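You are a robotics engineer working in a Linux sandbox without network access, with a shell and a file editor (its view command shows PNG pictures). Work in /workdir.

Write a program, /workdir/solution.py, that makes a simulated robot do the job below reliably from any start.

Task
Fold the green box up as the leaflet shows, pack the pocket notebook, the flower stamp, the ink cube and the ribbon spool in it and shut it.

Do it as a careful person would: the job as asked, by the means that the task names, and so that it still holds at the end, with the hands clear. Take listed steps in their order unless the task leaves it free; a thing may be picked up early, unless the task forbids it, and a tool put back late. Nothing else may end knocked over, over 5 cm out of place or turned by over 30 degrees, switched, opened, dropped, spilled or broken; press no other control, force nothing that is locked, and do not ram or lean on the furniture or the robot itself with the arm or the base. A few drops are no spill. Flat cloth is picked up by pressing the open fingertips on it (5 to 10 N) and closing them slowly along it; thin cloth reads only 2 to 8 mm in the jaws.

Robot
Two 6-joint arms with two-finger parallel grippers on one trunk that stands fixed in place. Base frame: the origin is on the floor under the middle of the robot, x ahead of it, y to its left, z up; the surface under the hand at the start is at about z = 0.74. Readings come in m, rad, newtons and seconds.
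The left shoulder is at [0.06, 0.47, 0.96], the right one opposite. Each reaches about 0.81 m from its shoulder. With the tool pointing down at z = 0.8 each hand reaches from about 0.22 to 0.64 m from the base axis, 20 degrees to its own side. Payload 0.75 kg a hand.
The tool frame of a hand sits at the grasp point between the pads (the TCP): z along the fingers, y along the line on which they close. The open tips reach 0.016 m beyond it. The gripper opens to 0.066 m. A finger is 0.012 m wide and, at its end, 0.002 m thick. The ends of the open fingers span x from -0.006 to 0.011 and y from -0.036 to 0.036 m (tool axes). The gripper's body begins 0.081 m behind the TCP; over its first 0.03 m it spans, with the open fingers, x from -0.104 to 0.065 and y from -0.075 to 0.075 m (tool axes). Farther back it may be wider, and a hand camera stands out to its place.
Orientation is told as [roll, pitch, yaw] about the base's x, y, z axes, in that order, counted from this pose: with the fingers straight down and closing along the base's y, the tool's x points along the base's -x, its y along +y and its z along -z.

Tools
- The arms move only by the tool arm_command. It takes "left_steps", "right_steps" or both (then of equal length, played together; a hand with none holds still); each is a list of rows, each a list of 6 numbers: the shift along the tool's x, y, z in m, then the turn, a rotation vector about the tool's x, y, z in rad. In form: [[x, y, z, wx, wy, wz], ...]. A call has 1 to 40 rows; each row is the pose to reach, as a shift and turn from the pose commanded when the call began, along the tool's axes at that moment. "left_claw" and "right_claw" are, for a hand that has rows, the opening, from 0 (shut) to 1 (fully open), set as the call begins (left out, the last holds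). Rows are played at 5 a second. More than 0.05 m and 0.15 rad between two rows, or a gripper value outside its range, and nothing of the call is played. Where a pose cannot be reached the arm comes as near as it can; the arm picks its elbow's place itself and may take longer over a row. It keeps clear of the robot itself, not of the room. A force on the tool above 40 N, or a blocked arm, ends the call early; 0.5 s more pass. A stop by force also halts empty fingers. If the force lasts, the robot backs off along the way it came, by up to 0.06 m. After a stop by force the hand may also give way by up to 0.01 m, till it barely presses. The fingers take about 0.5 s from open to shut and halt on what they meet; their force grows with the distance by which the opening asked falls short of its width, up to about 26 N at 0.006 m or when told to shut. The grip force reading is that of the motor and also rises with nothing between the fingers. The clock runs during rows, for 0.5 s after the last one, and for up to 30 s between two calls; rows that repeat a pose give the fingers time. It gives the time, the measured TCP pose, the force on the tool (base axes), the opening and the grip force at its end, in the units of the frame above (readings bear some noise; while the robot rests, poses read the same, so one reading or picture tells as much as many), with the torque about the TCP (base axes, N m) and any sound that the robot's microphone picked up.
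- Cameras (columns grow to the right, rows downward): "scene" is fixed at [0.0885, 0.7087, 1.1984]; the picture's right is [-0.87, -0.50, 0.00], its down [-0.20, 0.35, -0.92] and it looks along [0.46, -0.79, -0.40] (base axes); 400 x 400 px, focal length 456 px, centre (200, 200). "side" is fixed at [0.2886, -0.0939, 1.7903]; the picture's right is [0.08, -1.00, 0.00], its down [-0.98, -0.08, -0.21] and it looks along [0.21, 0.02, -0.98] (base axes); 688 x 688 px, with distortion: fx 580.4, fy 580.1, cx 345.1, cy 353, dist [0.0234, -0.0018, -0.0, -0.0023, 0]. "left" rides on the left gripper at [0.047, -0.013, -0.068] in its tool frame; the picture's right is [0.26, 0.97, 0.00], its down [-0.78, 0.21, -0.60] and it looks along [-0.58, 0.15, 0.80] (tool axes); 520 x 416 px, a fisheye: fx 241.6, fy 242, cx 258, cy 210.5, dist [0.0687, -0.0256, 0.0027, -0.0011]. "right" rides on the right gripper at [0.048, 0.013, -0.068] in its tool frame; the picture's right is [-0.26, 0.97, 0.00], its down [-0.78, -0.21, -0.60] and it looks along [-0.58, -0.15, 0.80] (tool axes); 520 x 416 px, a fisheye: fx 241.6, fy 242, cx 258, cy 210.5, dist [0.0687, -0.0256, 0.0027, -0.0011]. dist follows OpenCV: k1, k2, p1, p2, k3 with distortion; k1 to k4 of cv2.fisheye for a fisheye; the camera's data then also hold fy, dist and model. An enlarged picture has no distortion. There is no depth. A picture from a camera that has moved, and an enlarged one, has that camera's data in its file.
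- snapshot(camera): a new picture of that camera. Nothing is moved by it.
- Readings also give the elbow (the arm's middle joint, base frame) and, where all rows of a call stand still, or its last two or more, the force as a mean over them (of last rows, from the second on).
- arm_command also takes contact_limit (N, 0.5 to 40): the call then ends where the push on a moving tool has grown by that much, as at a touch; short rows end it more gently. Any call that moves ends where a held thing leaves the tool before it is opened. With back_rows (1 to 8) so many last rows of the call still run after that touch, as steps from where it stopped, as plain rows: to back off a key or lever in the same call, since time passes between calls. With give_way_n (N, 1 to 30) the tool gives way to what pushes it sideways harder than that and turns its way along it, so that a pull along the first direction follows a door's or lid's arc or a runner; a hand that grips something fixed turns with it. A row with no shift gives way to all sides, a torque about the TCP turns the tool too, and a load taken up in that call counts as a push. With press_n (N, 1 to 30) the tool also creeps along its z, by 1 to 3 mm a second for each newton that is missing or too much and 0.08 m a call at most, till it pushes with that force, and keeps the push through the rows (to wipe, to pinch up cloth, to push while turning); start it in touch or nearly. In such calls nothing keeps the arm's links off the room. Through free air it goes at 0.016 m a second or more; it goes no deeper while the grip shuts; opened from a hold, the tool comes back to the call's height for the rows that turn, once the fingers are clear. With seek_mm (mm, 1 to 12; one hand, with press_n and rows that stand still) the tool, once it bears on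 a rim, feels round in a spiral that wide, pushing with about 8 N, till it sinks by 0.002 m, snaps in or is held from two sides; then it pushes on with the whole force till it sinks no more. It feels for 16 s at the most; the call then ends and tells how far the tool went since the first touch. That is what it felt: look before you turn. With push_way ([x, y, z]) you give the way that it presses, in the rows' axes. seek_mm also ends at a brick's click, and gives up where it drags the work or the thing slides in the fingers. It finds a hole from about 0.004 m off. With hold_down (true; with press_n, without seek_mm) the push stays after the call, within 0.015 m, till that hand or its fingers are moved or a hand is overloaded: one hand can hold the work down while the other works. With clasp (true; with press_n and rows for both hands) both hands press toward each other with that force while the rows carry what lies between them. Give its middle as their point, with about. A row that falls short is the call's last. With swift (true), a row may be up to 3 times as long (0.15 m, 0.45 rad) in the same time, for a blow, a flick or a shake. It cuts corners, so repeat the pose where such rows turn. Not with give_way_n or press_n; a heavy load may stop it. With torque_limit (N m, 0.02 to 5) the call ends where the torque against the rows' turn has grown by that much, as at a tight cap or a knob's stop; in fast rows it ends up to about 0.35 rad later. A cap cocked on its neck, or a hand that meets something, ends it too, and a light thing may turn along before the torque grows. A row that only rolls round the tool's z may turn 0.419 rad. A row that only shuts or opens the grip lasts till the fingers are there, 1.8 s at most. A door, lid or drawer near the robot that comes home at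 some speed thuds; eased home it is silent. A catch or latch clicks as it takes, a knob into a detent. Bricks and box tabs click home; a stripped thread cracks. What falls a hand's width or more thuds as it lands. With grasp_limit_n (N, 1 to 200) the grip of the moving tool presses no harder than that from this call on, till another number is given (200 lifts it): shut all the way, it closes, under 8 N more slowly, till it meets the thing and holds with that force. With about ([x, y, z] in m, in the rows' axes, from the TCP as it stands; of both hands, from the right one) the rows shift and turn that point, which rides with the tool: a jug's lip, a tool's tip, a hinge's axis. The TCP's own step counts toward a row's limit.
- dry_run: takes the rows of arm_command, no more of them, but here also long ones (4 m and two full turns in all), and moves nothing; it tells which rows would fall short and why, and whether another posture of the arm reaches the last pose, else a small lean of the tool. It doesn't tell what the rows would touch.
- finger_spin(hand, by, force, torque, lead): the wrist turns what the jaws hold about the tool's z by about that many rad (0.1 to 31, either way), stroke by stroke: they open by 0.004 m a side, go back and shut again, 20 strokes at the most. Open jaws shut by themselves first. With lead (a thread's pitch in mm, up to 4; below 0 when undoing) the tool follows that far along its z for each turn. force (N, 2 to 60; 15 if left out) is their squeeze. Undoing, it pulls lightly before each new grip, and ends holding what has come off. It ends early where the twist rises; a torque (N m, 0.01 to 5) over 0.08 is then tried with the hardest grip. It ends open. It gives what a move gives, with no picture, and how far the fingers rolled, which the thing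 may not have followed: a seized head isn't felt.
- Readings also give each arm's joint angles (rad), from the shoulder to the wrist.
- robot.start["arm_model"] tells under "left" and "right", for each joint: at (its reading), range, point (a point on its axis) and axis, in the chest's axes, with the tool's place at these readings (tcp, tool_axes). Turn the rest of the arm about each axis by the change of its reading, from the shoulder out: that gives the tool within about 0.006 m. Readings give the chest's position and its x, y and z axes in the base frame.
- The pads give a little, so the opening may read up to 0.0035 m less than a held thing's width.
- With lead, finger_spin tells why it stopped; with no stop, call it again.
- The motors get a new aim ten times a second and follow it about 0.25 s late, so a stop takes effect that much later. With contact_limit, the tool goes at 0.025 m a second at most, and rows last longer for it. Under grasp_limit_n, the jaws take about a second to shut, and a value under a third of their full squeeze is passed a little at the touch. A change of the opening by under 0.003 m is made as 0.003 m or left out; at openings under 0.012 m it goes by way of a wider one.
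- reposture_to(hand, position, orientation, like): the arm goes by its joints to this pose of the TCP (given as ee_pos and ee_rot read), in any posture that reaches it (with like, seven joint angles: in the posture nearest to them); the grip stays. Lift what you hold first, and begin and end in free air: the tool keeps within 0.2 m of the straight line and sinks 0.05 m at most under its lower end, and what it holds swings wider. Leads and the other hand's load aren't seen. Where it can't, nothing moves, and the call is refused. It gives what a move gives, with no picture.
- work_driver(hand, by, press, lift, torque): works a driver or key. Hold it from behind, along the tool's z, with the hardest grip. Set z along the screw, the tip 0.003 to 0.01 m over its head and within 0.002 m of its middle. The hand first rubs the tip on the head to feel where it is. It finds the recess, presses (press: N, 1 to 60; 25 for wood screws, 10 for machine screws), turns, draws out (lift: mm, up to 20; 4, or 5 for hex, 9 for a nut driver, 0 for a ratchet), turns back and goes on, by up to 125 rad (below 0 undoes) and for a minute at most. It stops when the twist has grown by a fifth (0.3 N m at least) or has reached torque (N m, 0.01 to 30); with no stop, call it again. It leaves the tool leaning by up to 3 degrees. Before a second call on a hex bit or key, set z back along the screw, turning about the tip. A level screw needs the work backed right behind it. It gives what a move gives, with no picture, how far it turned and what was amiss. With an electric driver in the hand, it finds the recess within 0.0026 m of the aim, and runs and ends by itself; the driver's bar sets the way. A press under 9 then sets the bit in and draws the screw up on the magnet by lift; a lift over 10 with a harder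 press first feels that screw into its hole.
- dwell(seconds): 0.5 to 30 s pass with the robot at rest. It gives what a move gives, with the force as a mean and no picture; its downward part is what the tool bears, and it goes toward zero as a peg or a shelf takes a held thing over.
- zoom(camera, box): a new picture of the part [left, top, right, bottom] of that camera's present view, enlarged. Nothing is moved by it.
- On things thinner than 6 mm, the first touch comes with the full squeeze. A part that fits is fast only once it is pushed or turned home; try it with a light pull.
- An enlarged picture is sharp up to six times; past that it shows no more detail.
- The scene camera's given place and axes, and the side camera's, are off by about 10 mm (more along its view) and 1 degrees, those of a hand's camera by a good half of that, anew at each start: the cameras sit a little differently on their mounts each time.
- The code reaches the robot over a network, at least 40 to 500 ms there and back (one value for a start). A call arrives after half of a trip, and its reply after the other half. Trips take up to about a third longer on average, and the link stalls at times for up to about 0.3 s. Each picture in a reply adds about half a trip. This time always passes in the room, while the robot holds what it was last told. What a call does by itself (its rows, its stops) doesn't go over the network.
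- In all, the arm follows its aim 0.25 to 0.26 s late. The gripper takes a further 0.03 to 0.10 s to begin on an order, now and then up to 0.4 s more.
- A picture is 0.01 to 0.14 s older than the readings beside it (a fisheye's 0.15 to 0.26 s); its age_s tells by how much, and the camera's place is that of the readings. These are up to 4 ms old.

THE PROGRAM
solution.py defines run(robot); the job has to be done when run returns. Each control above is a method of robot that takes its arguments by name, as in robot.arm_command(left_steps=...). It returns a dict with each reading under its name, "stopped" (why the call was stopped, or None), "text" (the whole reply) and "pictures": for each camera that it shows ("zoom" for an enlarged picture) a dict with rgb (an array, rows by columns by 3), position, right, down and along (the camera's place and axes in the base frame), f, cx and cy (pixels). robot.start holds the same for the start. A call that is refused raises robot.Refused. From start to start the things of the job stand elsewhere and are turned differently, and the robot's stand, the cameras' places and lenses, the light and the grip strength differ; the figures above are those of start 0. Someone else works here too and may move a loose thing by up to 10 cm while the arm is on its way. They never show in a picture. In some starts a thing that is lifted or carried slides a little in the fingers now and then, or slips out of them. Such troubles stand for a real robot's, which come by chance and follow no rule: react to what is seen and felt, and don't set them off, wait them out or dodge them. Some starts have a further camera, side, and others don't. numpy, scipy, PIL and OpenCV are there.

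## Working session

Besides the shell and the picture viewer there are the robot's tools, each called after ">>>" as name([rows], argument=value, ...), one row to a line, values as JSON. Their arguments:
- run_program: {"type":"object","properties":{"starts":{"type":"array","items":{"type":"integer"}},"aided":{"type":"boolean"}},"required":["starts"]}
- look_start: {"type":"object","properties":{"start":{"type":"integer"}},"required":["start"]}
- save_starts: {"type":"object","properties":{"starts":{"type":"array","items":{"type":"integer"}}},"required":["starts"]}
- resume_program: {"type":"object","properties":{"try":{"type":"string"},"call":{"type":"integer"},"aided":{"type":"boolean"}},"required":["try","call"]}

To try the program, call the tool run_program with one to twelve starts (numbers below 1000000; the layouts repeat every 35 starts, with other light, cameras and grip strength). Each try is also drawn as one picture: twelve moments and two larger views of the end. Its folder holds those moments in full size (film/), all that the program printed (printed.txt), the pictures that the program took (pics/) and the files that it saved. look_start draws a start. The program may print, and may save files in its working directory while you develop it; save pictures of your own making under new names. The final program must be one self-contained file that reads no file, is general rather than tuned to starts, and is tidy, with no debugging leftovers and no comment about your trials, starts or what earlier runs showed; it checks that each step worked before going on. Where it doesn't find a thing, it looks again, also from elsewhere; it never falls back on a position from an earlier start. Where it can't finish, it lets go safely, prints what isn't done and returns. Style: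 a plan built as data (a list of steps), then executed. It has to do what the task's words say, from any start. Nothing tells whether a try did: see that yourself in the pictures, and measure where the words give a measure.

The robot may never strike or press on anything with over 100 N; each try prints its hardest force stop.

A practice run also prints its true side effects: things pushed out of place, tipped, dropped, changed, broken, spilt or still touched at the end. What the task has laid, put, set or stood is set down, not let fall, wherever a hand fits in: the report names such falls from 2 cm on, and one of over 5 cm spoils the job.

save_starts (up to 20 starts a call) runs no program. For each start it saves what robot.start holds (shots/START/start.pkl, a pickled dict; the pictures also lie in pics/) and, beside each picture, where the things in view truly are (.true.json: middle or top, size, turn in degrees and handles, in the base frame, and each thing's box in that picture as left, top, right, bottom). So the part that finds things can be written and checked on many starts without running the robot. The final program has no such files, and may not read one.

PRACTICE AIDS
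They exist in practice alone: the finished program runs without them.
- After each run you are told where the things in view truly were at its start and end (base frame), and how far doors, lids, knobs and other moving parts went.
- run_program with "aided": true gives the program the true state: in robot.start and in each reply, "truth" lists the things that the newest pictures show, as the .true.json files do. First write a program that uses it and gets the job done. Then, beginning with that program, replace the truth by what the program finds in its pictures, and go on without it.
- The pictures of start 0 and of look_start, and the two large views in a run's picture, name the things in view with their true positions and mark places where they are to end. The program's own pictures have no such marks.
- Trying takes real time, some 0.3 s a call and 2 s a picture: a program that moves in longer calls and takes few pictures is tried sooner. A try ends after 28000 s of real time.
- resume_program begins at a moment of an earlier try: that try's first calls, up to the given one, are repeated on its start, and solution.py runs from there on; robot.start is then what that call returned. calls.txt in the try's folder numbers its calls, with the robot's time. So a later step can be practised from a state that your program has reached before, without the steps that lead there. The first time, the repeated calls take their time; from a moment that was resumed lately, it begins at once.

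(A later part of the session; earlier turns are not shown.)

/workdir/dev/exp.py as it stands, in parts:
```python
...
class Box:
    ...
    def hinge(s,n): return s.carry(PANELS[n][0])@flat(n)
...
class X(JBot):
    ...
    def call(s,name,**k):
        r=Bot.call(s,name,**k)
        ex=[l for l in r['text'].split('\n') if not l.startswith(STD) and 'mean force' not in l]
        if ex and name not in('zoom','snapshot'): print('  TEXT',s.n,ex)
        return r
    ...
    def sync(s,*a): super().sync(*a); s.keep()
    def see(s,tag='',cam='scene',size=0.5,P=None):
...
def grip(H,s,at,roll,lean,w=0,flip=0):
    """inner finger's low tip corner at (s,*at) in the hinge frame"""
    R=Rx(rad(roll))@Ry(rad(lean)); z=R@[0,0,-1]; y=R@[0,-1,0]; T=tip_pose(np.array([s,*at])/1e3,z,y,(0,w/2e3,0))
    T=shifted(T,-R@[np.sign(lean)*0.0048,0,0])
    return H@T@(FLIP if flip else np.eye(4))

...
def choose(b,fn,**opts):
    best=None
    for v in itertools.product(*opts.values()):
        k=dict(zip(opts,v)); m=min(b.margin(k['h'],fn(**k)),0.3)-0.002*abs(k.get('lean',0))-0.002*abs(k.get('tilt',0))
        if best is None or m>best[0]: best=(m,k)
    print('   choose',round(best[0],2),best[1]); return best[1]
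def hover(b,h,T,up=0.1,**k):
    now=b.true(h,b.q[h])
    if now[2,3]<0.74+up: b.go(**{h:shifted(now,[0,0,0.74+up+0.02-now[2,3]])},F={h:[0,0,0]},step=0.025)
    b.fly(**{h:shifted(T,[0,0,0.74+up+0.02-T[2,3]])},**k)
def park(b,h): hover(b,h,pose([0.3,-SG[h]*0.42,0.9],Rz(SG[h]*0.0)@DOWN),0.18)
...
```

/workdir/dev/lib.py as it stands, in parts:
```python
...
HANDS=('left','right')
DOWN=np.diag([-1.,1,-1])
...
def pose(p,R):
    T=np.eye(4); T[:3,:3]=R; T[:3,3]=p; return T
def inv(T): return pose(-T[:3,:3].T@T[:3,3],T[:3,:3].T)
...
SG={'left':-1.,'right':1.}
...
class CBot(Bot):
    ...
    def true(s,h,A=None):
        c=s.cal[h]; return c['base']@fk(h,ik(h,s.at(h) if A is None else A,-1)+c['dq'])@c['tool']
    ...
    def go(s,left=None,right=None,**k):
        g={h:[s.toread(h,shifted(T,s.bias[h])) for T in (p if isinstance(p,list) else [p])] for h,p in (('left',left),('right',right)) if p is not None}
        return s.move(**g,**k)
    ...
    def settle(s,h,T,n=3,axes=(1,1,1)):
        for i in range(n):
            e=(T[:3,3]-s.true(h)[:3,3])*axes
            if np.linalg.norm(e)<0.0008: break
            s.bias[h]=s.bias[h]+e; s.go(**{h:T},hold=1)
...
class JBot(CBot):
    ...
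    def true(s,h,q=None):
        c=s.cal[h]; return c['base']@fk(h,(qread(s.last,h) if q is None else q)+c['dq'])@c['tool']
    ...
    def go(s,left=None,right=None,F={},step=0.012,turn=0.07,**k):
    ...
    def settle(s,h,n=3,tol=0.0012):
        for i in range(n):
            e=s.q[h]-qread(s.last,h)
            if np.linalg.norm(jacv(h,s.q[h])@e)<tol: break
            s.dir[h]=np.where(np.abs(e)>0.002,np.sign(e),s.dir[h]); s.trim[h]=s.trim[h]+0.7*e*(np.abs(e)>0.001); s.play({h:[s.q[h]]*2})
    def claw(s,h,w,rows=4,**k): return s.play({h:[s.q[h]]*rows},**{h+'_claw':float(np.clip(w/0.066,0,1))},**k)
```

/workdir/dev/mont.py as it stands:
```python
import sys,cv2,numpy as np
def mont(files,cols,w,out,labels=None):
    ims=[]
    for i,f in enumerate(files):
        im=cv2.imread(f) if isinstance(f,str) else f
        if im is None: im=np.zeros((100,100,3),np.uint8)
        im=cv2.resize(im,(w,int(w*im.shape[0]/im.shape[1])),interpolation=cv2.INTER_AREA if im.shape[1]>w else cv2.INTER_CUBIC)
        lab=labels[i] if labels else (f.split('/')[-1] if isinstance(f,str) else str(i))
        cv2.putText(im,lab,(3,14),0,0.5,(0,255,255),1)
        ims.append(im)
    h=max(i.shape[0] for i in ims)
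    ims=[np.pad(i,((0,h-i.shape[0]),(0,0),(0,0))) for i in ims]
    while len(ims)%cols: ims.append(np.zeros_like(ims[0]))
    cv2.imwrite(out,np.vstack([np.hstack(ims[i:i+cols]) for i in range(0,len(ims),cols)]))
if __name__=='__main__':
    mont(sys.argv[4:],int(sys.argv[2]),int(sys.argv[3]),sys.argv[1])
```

>>> resume_program(try="022_start0", call=128, aided=true)

```text
start 0: the program ran to its end; ended at 334 s after 34 calls; force stops 0; side effects: kit box inner is still touched; picture: runs/023_start0/film.png
truly, at the start (base frame, m): green box middle [0.487, -0.109, 0.741], turned -1.0 degrees; pocket notebook middle [0.627, 0.297, 0.748], turned -35.0 degrees; green box inside top [0.487, -0.107, 0.743], turned -1.0 degrees; flower stamp middle [0.43, 0.277, 0.75], turned 10.0 degrees; ink cube middle [0.37, -0.438, 0.75], turned -88.0 degrees; ribbon spool middle [0.558, -0.429, 0.749], turned -169.0 degrees; green box left front ear middle [0.376, -0.215, 0.741], turned to -0.0 degrees (shut 90.0, open 0.0); green box left side middle [0.377, -0.108, 0.741], turned to 0.0 degrees (shut 90.0, open 0.0); green box front wall middle [0.486, -0.214, 0.741], turned to -0.0 degrees (shut 90.0, open 0.0); green box wall top middle [0.486, -0.241, 0.741], turned to -0.0 degrees (shut 90.0, open 0.0); green box inner wall middle [0.485, -0.268, 0.741], turned to 0.0 degrees (shut 90.0, open 0.0); green box left lid wing middle [0.39, 0.101, 0.741], turned to 0.0 degrees (shut 90.0, open 0.0); green box left back ear middle [0.379, -0.003, 0.741], turned to 0.0 degrees (shut 90.0, open 0.0); green box back wall middle [0.489, -0.004, 0.741], turned to -0.0 degrees (shut 90.0, open 0.0); green box right front ear middle [0.596, -0.218, 0.741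], turned to -0.0 degrees (shut 90.0, open 0.0); green box lid middle [0.49, 0.096, 0.741], turned to 0.0 degrees (shut 90.0, open 0.0)
truly, at the end (base frame, m): green box middle [0.444, -0.081, 0.742], turned -8.0 degrees; pocket notebook middle [0.627, 0.297, 0.748], turned -35.0 degrees; green box inside top [0.444, -0.079, 0.743], turned -8.0 degrees; flower stamp middle [0.43, 0.277, 0.75], turned 10.0 degrees; ink cube middle [0.37, -0.438, 0.75], turned -88.0 degrees; ribbon spool middle [0.558, -0.429, 0.749], turned -169.0 degrees; green box inner wall middle [0.426, -0.216, 0.77], turned to 72.7 degrees (shut 90.0, open 0.0); green box wall top middle [0.426, -0.212, 0.746], turned to 12.0 degrees (shut 90.0, open 0.0); green box front wall middle [0.43, -0.185, 0.744], turned to 3.8 degrees (shut 90.0, open 0.0); green box right front ear middle [0.501, -0.172, 0.775], turned to 81.2 degrees (shut 90.0, open 0.0); green box left front ear middle [0.37, -0.154, 0.772], turned to 81.0 degrees (shut 90.0, open 0.0); green box right side middle [0.539, -0.094, 0.763], turned to 66.9 degrees (shut 90.0, open 0.0); green box left side middle [0.353, -0.069, 0.765], turned to 76.6 degrees (shut 90.0, open 0.0); green box right back ear middle [0.526, -0.009, 0.773], turned to 81.4 degrees (shut 90.0, open 0.0); green box left back ear middle [0.39, 0.009, 0.771], turned to 82.4 degrees (shut 90.0, open 0.0); green box back wall middle [0.458, 0.023, 0.742], turned to -0.0 degrees (shut 90.0, open 0.0)
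truly, parts that move: green box left front ear turns from 90 (shut) to 0 (open) degrees: -0 at the start, -0.3 to 141.9 on the way, 81 at the end; green box left side turns from 90 (shut) to 0 (open) degrees: 0 at the start, 0 to 89.3 on the way, 76.6 at the end; green box front wall turns from 90 (shut) to 0 (open) degrees: -0 at the start, -0.3 to 3.8 on the way, 3.8 at the end; green box wall top turns from 90 (shut) to 0 (open) degrees: -0 at the start, -0.2 to 12 on the way, 12 at the end; green box inner wall turns from 90 (shut) to 0 (open) degrees: 0 at the start, 0 to 72.7 on the way, 72.7 at the end; green box left lid wing turns from 90 (shut) to 0 (open) degrees: 0 at the start, 0 to 0.4 on the way, 0.4 at the end; green box left back ear turns from 90 (shut) to 0 (open) degrees: 0 at the start, 0 to 140.4 on the way, 82.4 at the end; green box back wall turns from 90 (shut) to 0 (open) degrees: -0 at the start, -0 to 0.2 on the way, -0 at the end
   choose -0.03 {'h': 'left', 'lean': 42, 'spin': 0}
   [132] right back ear [0.437, -0.082, 0.741] -7.4 tilt 0 {'rbe': 137.4, 'rs': 66.9, 'lfe': 81.8, 'rfe': 82.0, 'ls': 76.8, 'lbe': 83.2}
   [136] free [0.437, -0.082, 0.741] -7.4 tilt 0 {'lfe': 81.7, 'rfe': 82.0, 'rbe': 82.3, 'ls': 76.8, 'rs': 66.9, 'lbe': 83.2}
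   [143]  [0.435, -0.084, 0.742] -7.6 tilt 0 {'lfe': 81.7, 'rfe': 82.0, 'ls': 76.8, 'rs': 66.9}
   choose 0.3 {'h': 'right', 's': -10, 'lean': 0, 'flip': 1}
   [153] inner wall w 46.4 7.6 [0.44, -0.081, 0.742] -7.3 tilt 0 {'lfe': 81.5, 'rfe': 81.7, 'rs': 66.9, 'ls': 76.7, 'lbe': 82.9, 'rbe': 81.9}
   [159] inner wall w 46.0 42.4 [0.442, -0.078, 0.742] -7.1 tilt 0 {'iw': 11.6, 'rfe': 81.7, 'lfe': 81.5, 'rs': 66.9, 'ls': 76.7, 'rbe': 81.9, 'lbe': 82.9}
   [162] clamp w 0.002 [0.444, -0.081, 0.742] -7.7 tilt 0 {'iw': 72.7, 'wt': 12.0, 'fw': 3.8, 'rfe': 81.2, 'lfe': 81.0, 'rs': 66.9, 'ls': 76.6, 'rbe': 81.4, 'lbe': 82.4}
```

```bash
cd /workdir; sed -n 143,156p runs/023_start0/calls.txt; cat > solution.py <<'E'
import sys
sys.path.insert(0,'/workdir/dev')
from exp import *
def run(robot):
    b=X(robot,(23,143))
    n='inner wall'; H=b.box.hinge(n); h='right'; s,lean,flip=-10,0,1
    hover(b,h,grip(H,s,(-4,1.5),-2,lean,58,flip))
    def tips(tag):
        T=inv(H)@b.true(h); ww=b.last[h+'_width']/2
        print(tag,[np.round((T@[0.0035,s*ww,0.016,1])[1:3]*1e3+[0,1.5],1) for s in (-1,1)],'tq',np.round(H[:3,0]@b.last[h+'_wrist_torque'],2),'F',np.round(H[:3,:3].T@b.last[h+'_force'],1),'w',b.last[h+'_width'],b.last[h+'_gripper_force'])
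    P=lambda th,w,z=1.5:grip(H,s,(-4,z+th*.04),th,lean,w,flip)
    w=54.8; b.go(**{h:P(-2,w,7),h+'_claw':w/66},F={h:[0,0,0]}); b.settle(h); tips('above')
    b.go(**{h:P(-2,w)},F={h:[0,0,-15]},hold=2); tips('press'); b.claw(h,0,4,grasp_limit_n=10); w=b.last[h+'_width']*1e3; tips('pinch')
    b.call('zoom',camera=h,box=[60,110,460,416])
    for t in (-1,0,1,2,4,6,9,12,16,20,25):
        b.go(**{h:P(t,w)}); tips(t)
        if t in (2,6,12,25): b.see(cam='side'); b.call('zoom',camera=h,box=[60,110,460,416])
E
```

```text
143 290.9 s zoom
144 297.6 s arm_command
145 300.0 s arm_command
146 301.0 s arm_command
147 301.9 s arm_command
148 302.9 s arm_command
149 304.1 s arm_command
150 310.3 s arm_command
151 313.4 s arm_command
152 314.6 s arm_command
153 314.7 s zoom
154 316.8 s arm_command
155 318.0 s arm_command
156 324.2 s arm_command
```

>>> resume_program(try="023_start0", call=143, aided=true)

```text
start 0: the program ran to its end; ended at 321 s after 27 calls; force stops 0; side effects: kit box inner is still touched; picture: runs/024_start0/film.png
truly, at the start (base frame, m): green box middle [0.487, -0.109, 0.741], turned -1.0 degrees; pocket notebook middle [0.627, 0.297, 0.748], turned -35.0 degrees; green box inside top [0.487, -0.107, 0.743], turned -1.0 degrees; flower stamp middle [0.43, 0.277, 0.75], turned 10.0 degrees; ink cube middle [0.37, -0.438, 0.75], turned -88.0 degrees; ribbon spool middle [0.558, -0.429, 0.749], turned -169.0 degrees; green box left front ear middle [0.376, -0.215, 0.741], turned to -0.0 degrees (shut 90.0, open 0.0); green box left side middle [0.377, -0.108, 0.741], turned to 0.0 degrees (shut 90.0, open 0.0); green box front wall middle [0.486, -0.214, 0.741], turned to -0.0 degrees (shut 90.0, open 0.0);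 green box wall top middle [0.486, -0.241, 0.741], turned to -0.0 degrees (shut 90.0, open 0.0); green box inner wall middle [0.485, -0.268, 0.741], turned to 0.0 degrees (shut 90.0, open 0.0); green box left lid wing middle [0.39, 0.101, 0.741], turned to 0.0 degrees (shut 90.0, open 0.0); green box left back ear middle [0.379, -0.003, 0.741], turned to 0.0 degrees (shut 90.0, open 0.0); green box back wall middle [0.489, -0.004, 0.741], turned to -0.0 degrees (shut 90.0, open 0.0); green box right front ear middle [0.596, -0.218, 0.741], turned to -0.0 degrees (shut 90.0, open 0.0); green box lid middle [0.49, 0.096, 0.741], turned to 0.0 degrees (shut 90.0, open 0.0)
truly, at the end (base frame, m): green box middle [0.432, -0.102, 0.742], turned -8.0 degrees; pocket notebook middle [0.627, 0.297, 0.748], turned -35.0 degrees; green box inside top [0.432, -0.1, 0.743], turned -8.0 degrees; flower stamp middle [0.43, 0.277, 0.75], turned 10.0 degrees; ink cube middle [0.37, -0.438, 0.75], turned -88.0 degrees; ribbon spool middle [0.558, -0.429, 0.749], turned -169.0 degrees; green box wall top middle [0.413, -0.233, 0.742], turned to -0.2 degrees (shut 90.0, open 0.0); green box front wall middle [0.417, -0.206, 0.742], turned to -0.1 degrees (shut 90.0, open 0.0); green box inner wall middle [0.41, -0.259, 0.742], turned to 0.4 degrees (shut 90.0, open 0.0); green box left front ear middle [0.357, -0.175, 0.771], turned to 81.6 degrees (shut 90.0, open 0.0); green box right front ear middle [0.489, -0.193, 0.775], turned to 81.8 degrees (shut 90.0, open 0.0); green box right side middle [0.526, -0.115, 0.763], turned to 66.9 degrees (shut 90.0, open 0.0); green box left side middle [0.34, -0.089, 0.765], turned to 76.7 degrees (shut 90.0, open 0.0); green box left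 back ear middle [0.377, -0.012, 0.77], turned to 83.0 degrees (shut 90.0, open 0.0); green box right back ear middle [0.514, -0.03, 0.773], turned to 82.0 degrees (shut 90.0, open 0.0); green box back wall middle [0.446, 0.003, 0.741], turned to 0.0 degrees (shut 90.0, open 0.0)
truly, parts that move: green box left front ear turns from 90 (shut) to 0 (open) degrees: -0 at the start, -0 to 81.8 on the way, 81.6 at the end; green box left side turns from 90 (shut) to 0 (open) degrees: 0 at the start, 0 to 76.8 on the way, 76.7 at the end; green box front wall turns from 90 (shut) to 0 (open) degrees: -0 at the start, -0.2 to 0.3 on the way, -0.1 at the end; green box wall top turns from 90 (shut) to 0 (open) degrees: -0 at the start, -0.2 to 1.9 on the way, -0.2 at the end; green box inner wall turns from 90 (shut) to 0 (open) degrees: 0 at the start, 0 to 10.1 on the way, 0.4 at the end; green box left lid wing turns from 90 (shut) to 0 (open) degrees: 0 at the start, 0 to 0.4 on the way, 0.4 at the end; green box left back ear turns from 90 (shut) to 0 (open) degrees: 0 at the start, 0 to 83.2 on the way, 83 at the end; green box back wall turns from 90 (shut) to 0 (open) degrees: -0 at the start, -0 to -0 on the way, 0 at the end
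above [array([-4.1,  7.9]), array([50.7,  5.9])] tq 0.1 F [-8.1 -6.4 -5.1] w 0.0548 0.0
press [array([-1.4,  1.9]), array([53. ,  0.3])] tq -0.68 F [ 7.   5.4 21.7] w 0.0544 0.0
pinch [array([-1. ,  2.5]), array([44.5,  0.7])] tq -0.16 F [-2.1 -2.6 20.6] w 0.0456 10.0
-1 [array([-1.1,  2. ]), array([44.5,  1.5])] tq -0.65 F [ 9.9  9.7 22.7] w 0.0456 10.0
0 [array([-0.6,  2.1]), array([44.9,  2.6])] tq -0.66 F [10.2  8.8 21.8] w 0.0456 9.9
1 [array([-0.9,  2.2]), array([44.5,  3.4])] tq -0.64 F [ 9.4  8.4 21.3] w 0.0454 9.4
2 [array([-0.6,  1.7]), array([44.8,  3.6])] tq -0.64 F [ 8.7  8.2 21.5] w 0.0454 9.2
   [156]  [0.435, -0.085, 0.742] -7.6 tilt 0 {'iw': 4.7, 'lfe': 81.7, 'rfe': 81.9, 'rs': 66.9, 'ls': 76.8, 'lbe': 83.2, 'rbe': 82.2}
4 [array([-1.1,  2.3]), array([44. ,  5.9])] tq -0.67 F [ 9.7  9.1 22. ] w 0.0452 9.4
6 [array([-1.8,  2.3]), array([43.1,  7.4])] tq -0.7 F [ 9.8  8.7 20.9] w 0.0452 9.5
   [160]  [0.435, -0.085, 0.742] -7.6 tilt 0 {'iw': 8.0, 'wt': 1.0, 'lfe': 81.7, 'rfe': 81.9, 'rs': 66.9, 'ls': 76.8, 'lbe': 83.2, 'rbe': 82.2}
9 [array([-0.8,  2.6]), array([43.8, 10.1])] tq -0.63 F [ 8.3  9.3 20.7] w 0.0452 8.9
12 [array([0.8, 2.1]), array([32.4,  9.1])] tq -0.08 F [ 2.6  0.6 14.4] w 0.0324 0.1
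   [164]  [0.435, -0.086, 0.742] -7.6 tilt 0 {'lfe': 81.7, 'rfe': 81.9, 'rs': 66.9, 'ls': 76.8, 'lbe': 83.1, 'rbe': 82.2}
16 [array([7.9, 2.7]), array([20.6,  6.3])] tq -0.25 F [2.4 1.6 9.6] w 0.0132 0.5
20 [array([18.3,  1.9]), array([18.3,  1.9])] tq -0.23 F [5.8 5.4 6.6] w 0.0 9.0
25 [array([18.6,  2.4]), array([18.6,  2.4])] tq -0.17 F [5.7 6.8 3.8] w 0.0 8.9
   [169]  [0.432, -0.102, 0.742] -8.0 tilt 0 {'lfe': 81.6, 'rfe': 81.8, 'rs': 66.9, 'ls': 76.7, 'lbe': 83.0, 'rbe': 82.0}
```

```bash
cd /workdir; ls runs/024_start0/pics | grep png | tail -12; python3 dev/mont.py dev/m.png 3 520 $(ls runs/024_start0/pics/*zoom.png | awk 'NR==1||NR==3||NR==5')
```

```text
174_zoom.png
183_zoom.png
189_zoom.png
190_zoom.png
193_zoom.png
194_zoom.png
197_zoom.png
198_zoom.png
202_zoom.png
203_zoom.png
```

View /workdir/dev/m.png

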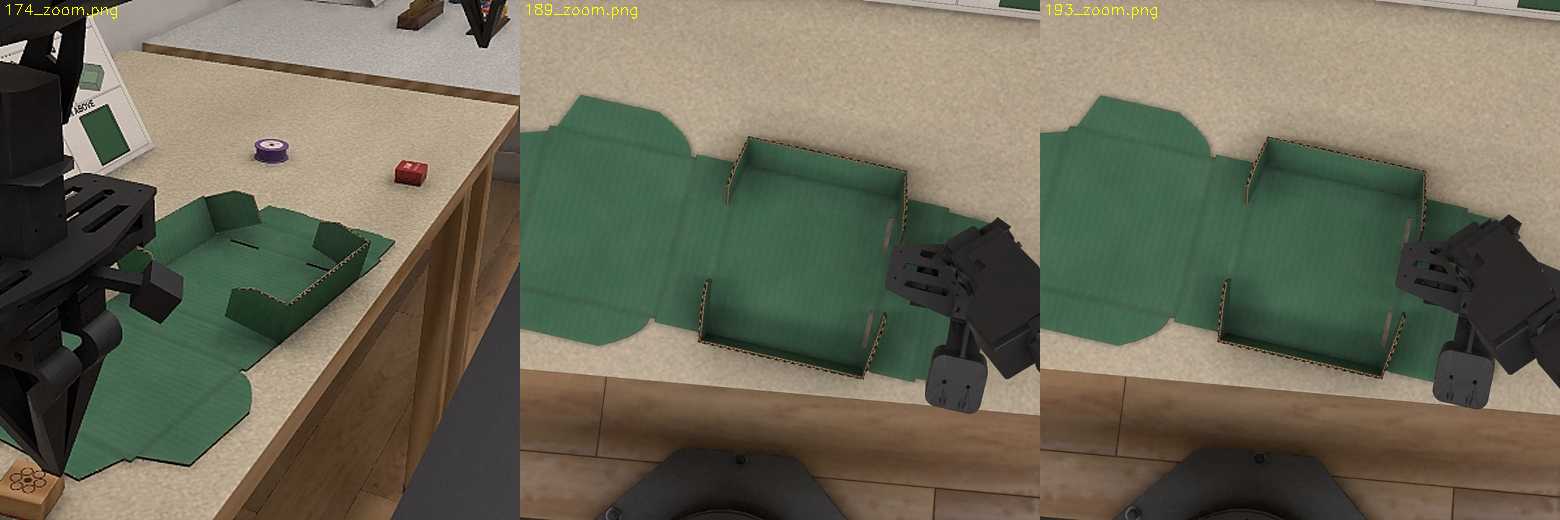

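```bash
cd /workdir; python3 dev/mont.py dev/m.png 3 520 runs/024_start0/pics/{183,190,194}_zoom.png
```

```text
(no output)
```

View /workdir/dev/m.png

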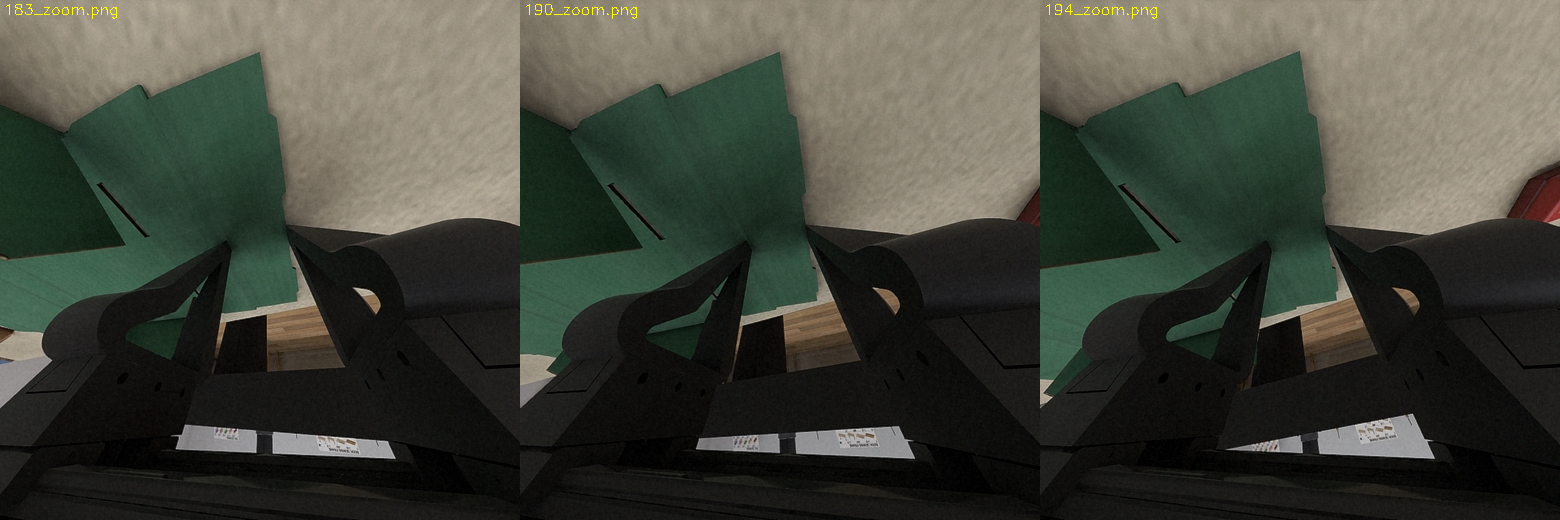

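```bash
cd /workdir; cat > solution.py <<'E'
import sys
sys.path.insert(0,'/workdir/dev')
from exp import *
def run(robot):
    v=int(open('/workdir/dev/ctr').read()); open('/workdir/dev/ctr','w').write(str(v+1))
    S,press,deep=[(10,15,0),(16,18,0),(16,18,1),(10,15,1)][v]
    import io,contextlib
    b=X(robot); out=[]
    with contextlib.redirect_stdout(io.StringIO()):
      b.see()
      for h in HANDS: b.sync(h,pose([0.3,-SG[h]*0.42,0.98],DOWN))
      for n,h,L,ss in (('inner wall','right',44.8,(0,)),('left side','right',47,(-20,0,20)),('right side','right',47,(-20,0,20,50)),('left lid wing','left',39.2,(0,15,30)),('right lid wing','left',39.2,(-30,-15,0)),('lid flap','left',38.8,(-20,0,20))):
        b.see(cam='side'); H=b.box.hinge(n); d=7
        k=choose(b,lambda h,s,lean,flip:[grip(H,s,(-d,60),0,lean,50,flip)]+[grip(H,s,(-d,1.5),t,lean,50,flip) for t in (-3,20,35)],h=[h],s=ss,lean=(-30,-20,-10,0,10,20,30),flip=(0,1))
        P=lambda th,w,z=1.5:grip(H,k['s'],(-d,z+th*.04),th,k['lean'],w,k['flip']); w=L+d+6
        hover(b,h,P(-2,w)); b.go(**{h:P(-2,w,7),h+'_claw':w/66},F={h:[0,0,0]}); b.settle(h)
        b.go(**{h:P(-2,w)},F={h:[0,0,-press]},hold=2); tq=H[:3,0]@b.last[h+'_wrist_torque']; b.claw(h,0,4,grasp_limit_n=S); w=b.last[h+'_width']*1e3; g0=b.last[h+'_gripper_force']
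        if deep: b.go(**{h:P(-4,w,2.5)},hold=1)
        w2=b.last[h+'_width']*1e3
        b.go(**{h:[P(t,w) for t in np.linspace(-2,35,5)[1:]]},turn=0.1); w1=b.last[h+'_width']*1e3; g1=b.last[h+'_gripper_force']
        b.go(**{h:P(35,w+8,3),h+'_claw':(w+8)/66},F={h:[0,0,0]},hold=1); park(b,h); b.see(cam='side')
        out.append(f"{n} lean {k['lean']} tq {tq:.2f} w-L {w-L:.1f} {w2-L:.1f} {w1-L:.1f} g {g0} {g1} rest {b.box.a[n]}")
    print(S,press,deep); print('\n'.join(out))
E
echo 0 > dev/ctr
```

```text
(no output)
```

>>> run_program(starts=[0,0,0,0], aided=true)

```text
start 0: the program ran to its end; ended at 155 s after 70 calls; force stops 0; side effects: none; picture: runs/025_start0/film.png
truly, at the start (base frame, m): green box middle [0.487, -0.109, 0.741], turned -1.0 degrees; pocket notebook middle [0.627, 0.297, 0.748], turned -35.0 degrees; green box inside top [0.487, -0.107, 0.743], turned -1.0 degrees; flower stamp middle [0.43, 0.277, 0.75], turned 10.0 degrees; ink cube middle [0.37, -0.438, 0.75], turned -88.0 degrees; ribbon spool middle [0.558, -0.429, 0.749], turned -169.0 degrees; green box left front ear middle [0.376, -0.215, 0.741], turned to -0.0 degrees (shut 90.0, open 0.0); green box left side middle [0.377, -0.108, 0.741], turned to 0.0 degrees (shut 90.0, open 0.0); green box front wall middle [0.486, -0.214, 0.741], turned to -0.0 degrees (shut 90.0, open 0.0); green box wall top middle [0.486, -0.241, 0.741], turned to -0.0 degrees (shut 90.0, open 0.0); green box inner wall middle [0.485, -0.268, 0.741], turned to 0.0 degrees (shut 90.0, open 0.0); green box left lid wing middle [0.39, 0.101, 0.741], turned to 0.0 degrees (shut 90.0, open 0.0); green box left back ear middle [0.379, -0.003, 0.741], turned to 0.0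 degrees (shut 90.0, open 0.0); green box back wall middle [0.489, -0.004, 0.741], turned to -0.0 degrees (shut 90.0, open 0.0); green box right front ear middle [0.596, -0.218, 0.741], turned to -0.0 degrees (shut 90.0, open 0.0); green box lid middle [0.49, 0.096, 0.741], turned to 0.0 degrees (shut 90.0, open 0.0)
truly, at the end (base frame, m): green box middle [0.496, -0.116, 0.742], turned -1.0 degrees; pocket notebook middle [0.627, 0.297, 0.748], turned -35.0 degrees; green box inside top [0.496, -0.114, 0.743], turned -1.0 degrees; flower stamp middle [0.43, 0.277, 0.75], turned 10.0 degrees; ink cube middle [0.37, -0.438, 0.75], turned -88.0 degrees; ribbon spool middle [0.558, -0.429, 0.749], turned -169.0 degrees; green box left front ear middle [0.385, -0.221, 0.748], turned to -0.0 degrees (shut 90.0, open 0.0); green box inner wall middle [0.493, -0.274, 0.745], turned to 6.5 degrees (shut 90.0, open 0.0); green box wall top middle [0.493, -0.248, 0.742], turned to 0.8 degrees (shut 90.0, open 0.0); green box front wall middle [0.494, -0.221, 0.742], turned to 0.0 degrees (shut 90.0, open 0.0); green box lid flap middle [0.503, 0.184, 0.746], turned to 15.1 degrees (shut 90.0, open 0.0); green box left side middle [0.387, -0.113, 0.748], turned to 15.8 degrees (shut 90.0, open 0.0); green box left lid wing middle [0.401, 0.095, 0.746], turned to 14.3 degrees (shut 90.0, open 0.0); green box right front ear middle [0.604, -0.225, 0.742], turned to 0.1 degrees (shut 90.0, open 0.0); green box lid middle [0.501, 0.09, 0.741], turned to 0.0 degrees (shut 90.0, open 0.0)
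truly, parts that move: green box left front ear turns from 90 (shut) to 0 (open) degrees: -0 at the start, -0 to -0 on the way, -0 at the end; green box left side turns from 90 (shut) to 0 (open) degrees: 0 at the start, 0 to 39.9 on the way, 15.8 at the end; green box front wall turns from 90 (shut) to 0 (open) degrees: -0 at the start, -0.2 to 0.1 on the way, 0 at the end; green box wall top turns from 90 (shut) to 0 (open) degrees: -0 at the start, -0 to 14.1 on the way, 0.8 at the end; green box inner wall turns from 90 (shut) to 0 (open) degrees: 0 at the start, 0 to 26.4 on the way, 6.5 at the end; green box left lid wing turns from 90 (shut) to 0 (open) degrees: 0 at the start, 0 to 39.3 on the way, 14.3 at the end; green box left back ear turns from 90 (shut) to 0 (open) degrees: 0 at the start, 0 to 0.1 on the way, 0.1 at the end; green box back wall turns from 90 (shut) to 0 (open) degrees: -0 at the start, -0.2 to 0.1 on the way, -0 at the end
10 15 0
inner wall lean 10 tq -0.69 w-L 5.2 5.2 3.8 g 9.6 8.6 rest 6.5
left side lean -20 tq -0.92 w-L 3.8 3.8 -1.4 g 9.6 7.8 rest 15.8
right side lean 30 tq -0.70 w-L 5.4 5.4 -30.6 g 8.9 0.2 rest 0.0
left lid wing lean 20 tq -0.68 w-L 2.8 2.8 -1.8 g 9.8 6.0 rest 14.3
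right lid wing lean -30 tq -0.78 w-L 9.8 9.8 -39.2 g 9.5 7.6 rest 0.0
lid flap lean -20 tq -0.27 w-L 6.2 6.2 -1.6 g 9.5 5.2 rest 15.1
```

```bash
cd /workdir; ls; ls dev runs; wc -l dev/*.py solution.py; cat dev/ctr
```

```text
dev
pics
runs
shots
solution.py
start0
dev:
__pycache__
cal0.pkl
cal1.py
cal2.py
cal3.py
cal4.py
ctr
exp.py
fing.py
geo.py
head.py
idn.py
lib.py
m.png
m2.png
mont.py
rect.py
tab.py
tab2.py
vis.py

runs:
003_start0
004_start0
005_start0
006_start0
007_start0
008_start0
009_start0
010_start0
011_start0
012_start0
013_start0
014_start0
015_start0
016_start0
017_start0
018_start0
019_start0
020_start0
021_start0
022_start0
023_start0
024_start0
025_start0
   15 dev/cal1.py
   38 dev/cal2.py
   27 dev/cal3.py
   17 dev/cal4.py
  139 dev/exp.py
   60 dev/fing.py
   19 dev/geo.py
    6 dev/head.py
   19 dev/idn.py
  183 dev/lib.py
   16 dev/mont.py
   24 dev/rect.py
   14 dev/tab.py
    9 dev/tab2.py
   75 dev/vis.py
   23 solution.py
  684 total
1
```

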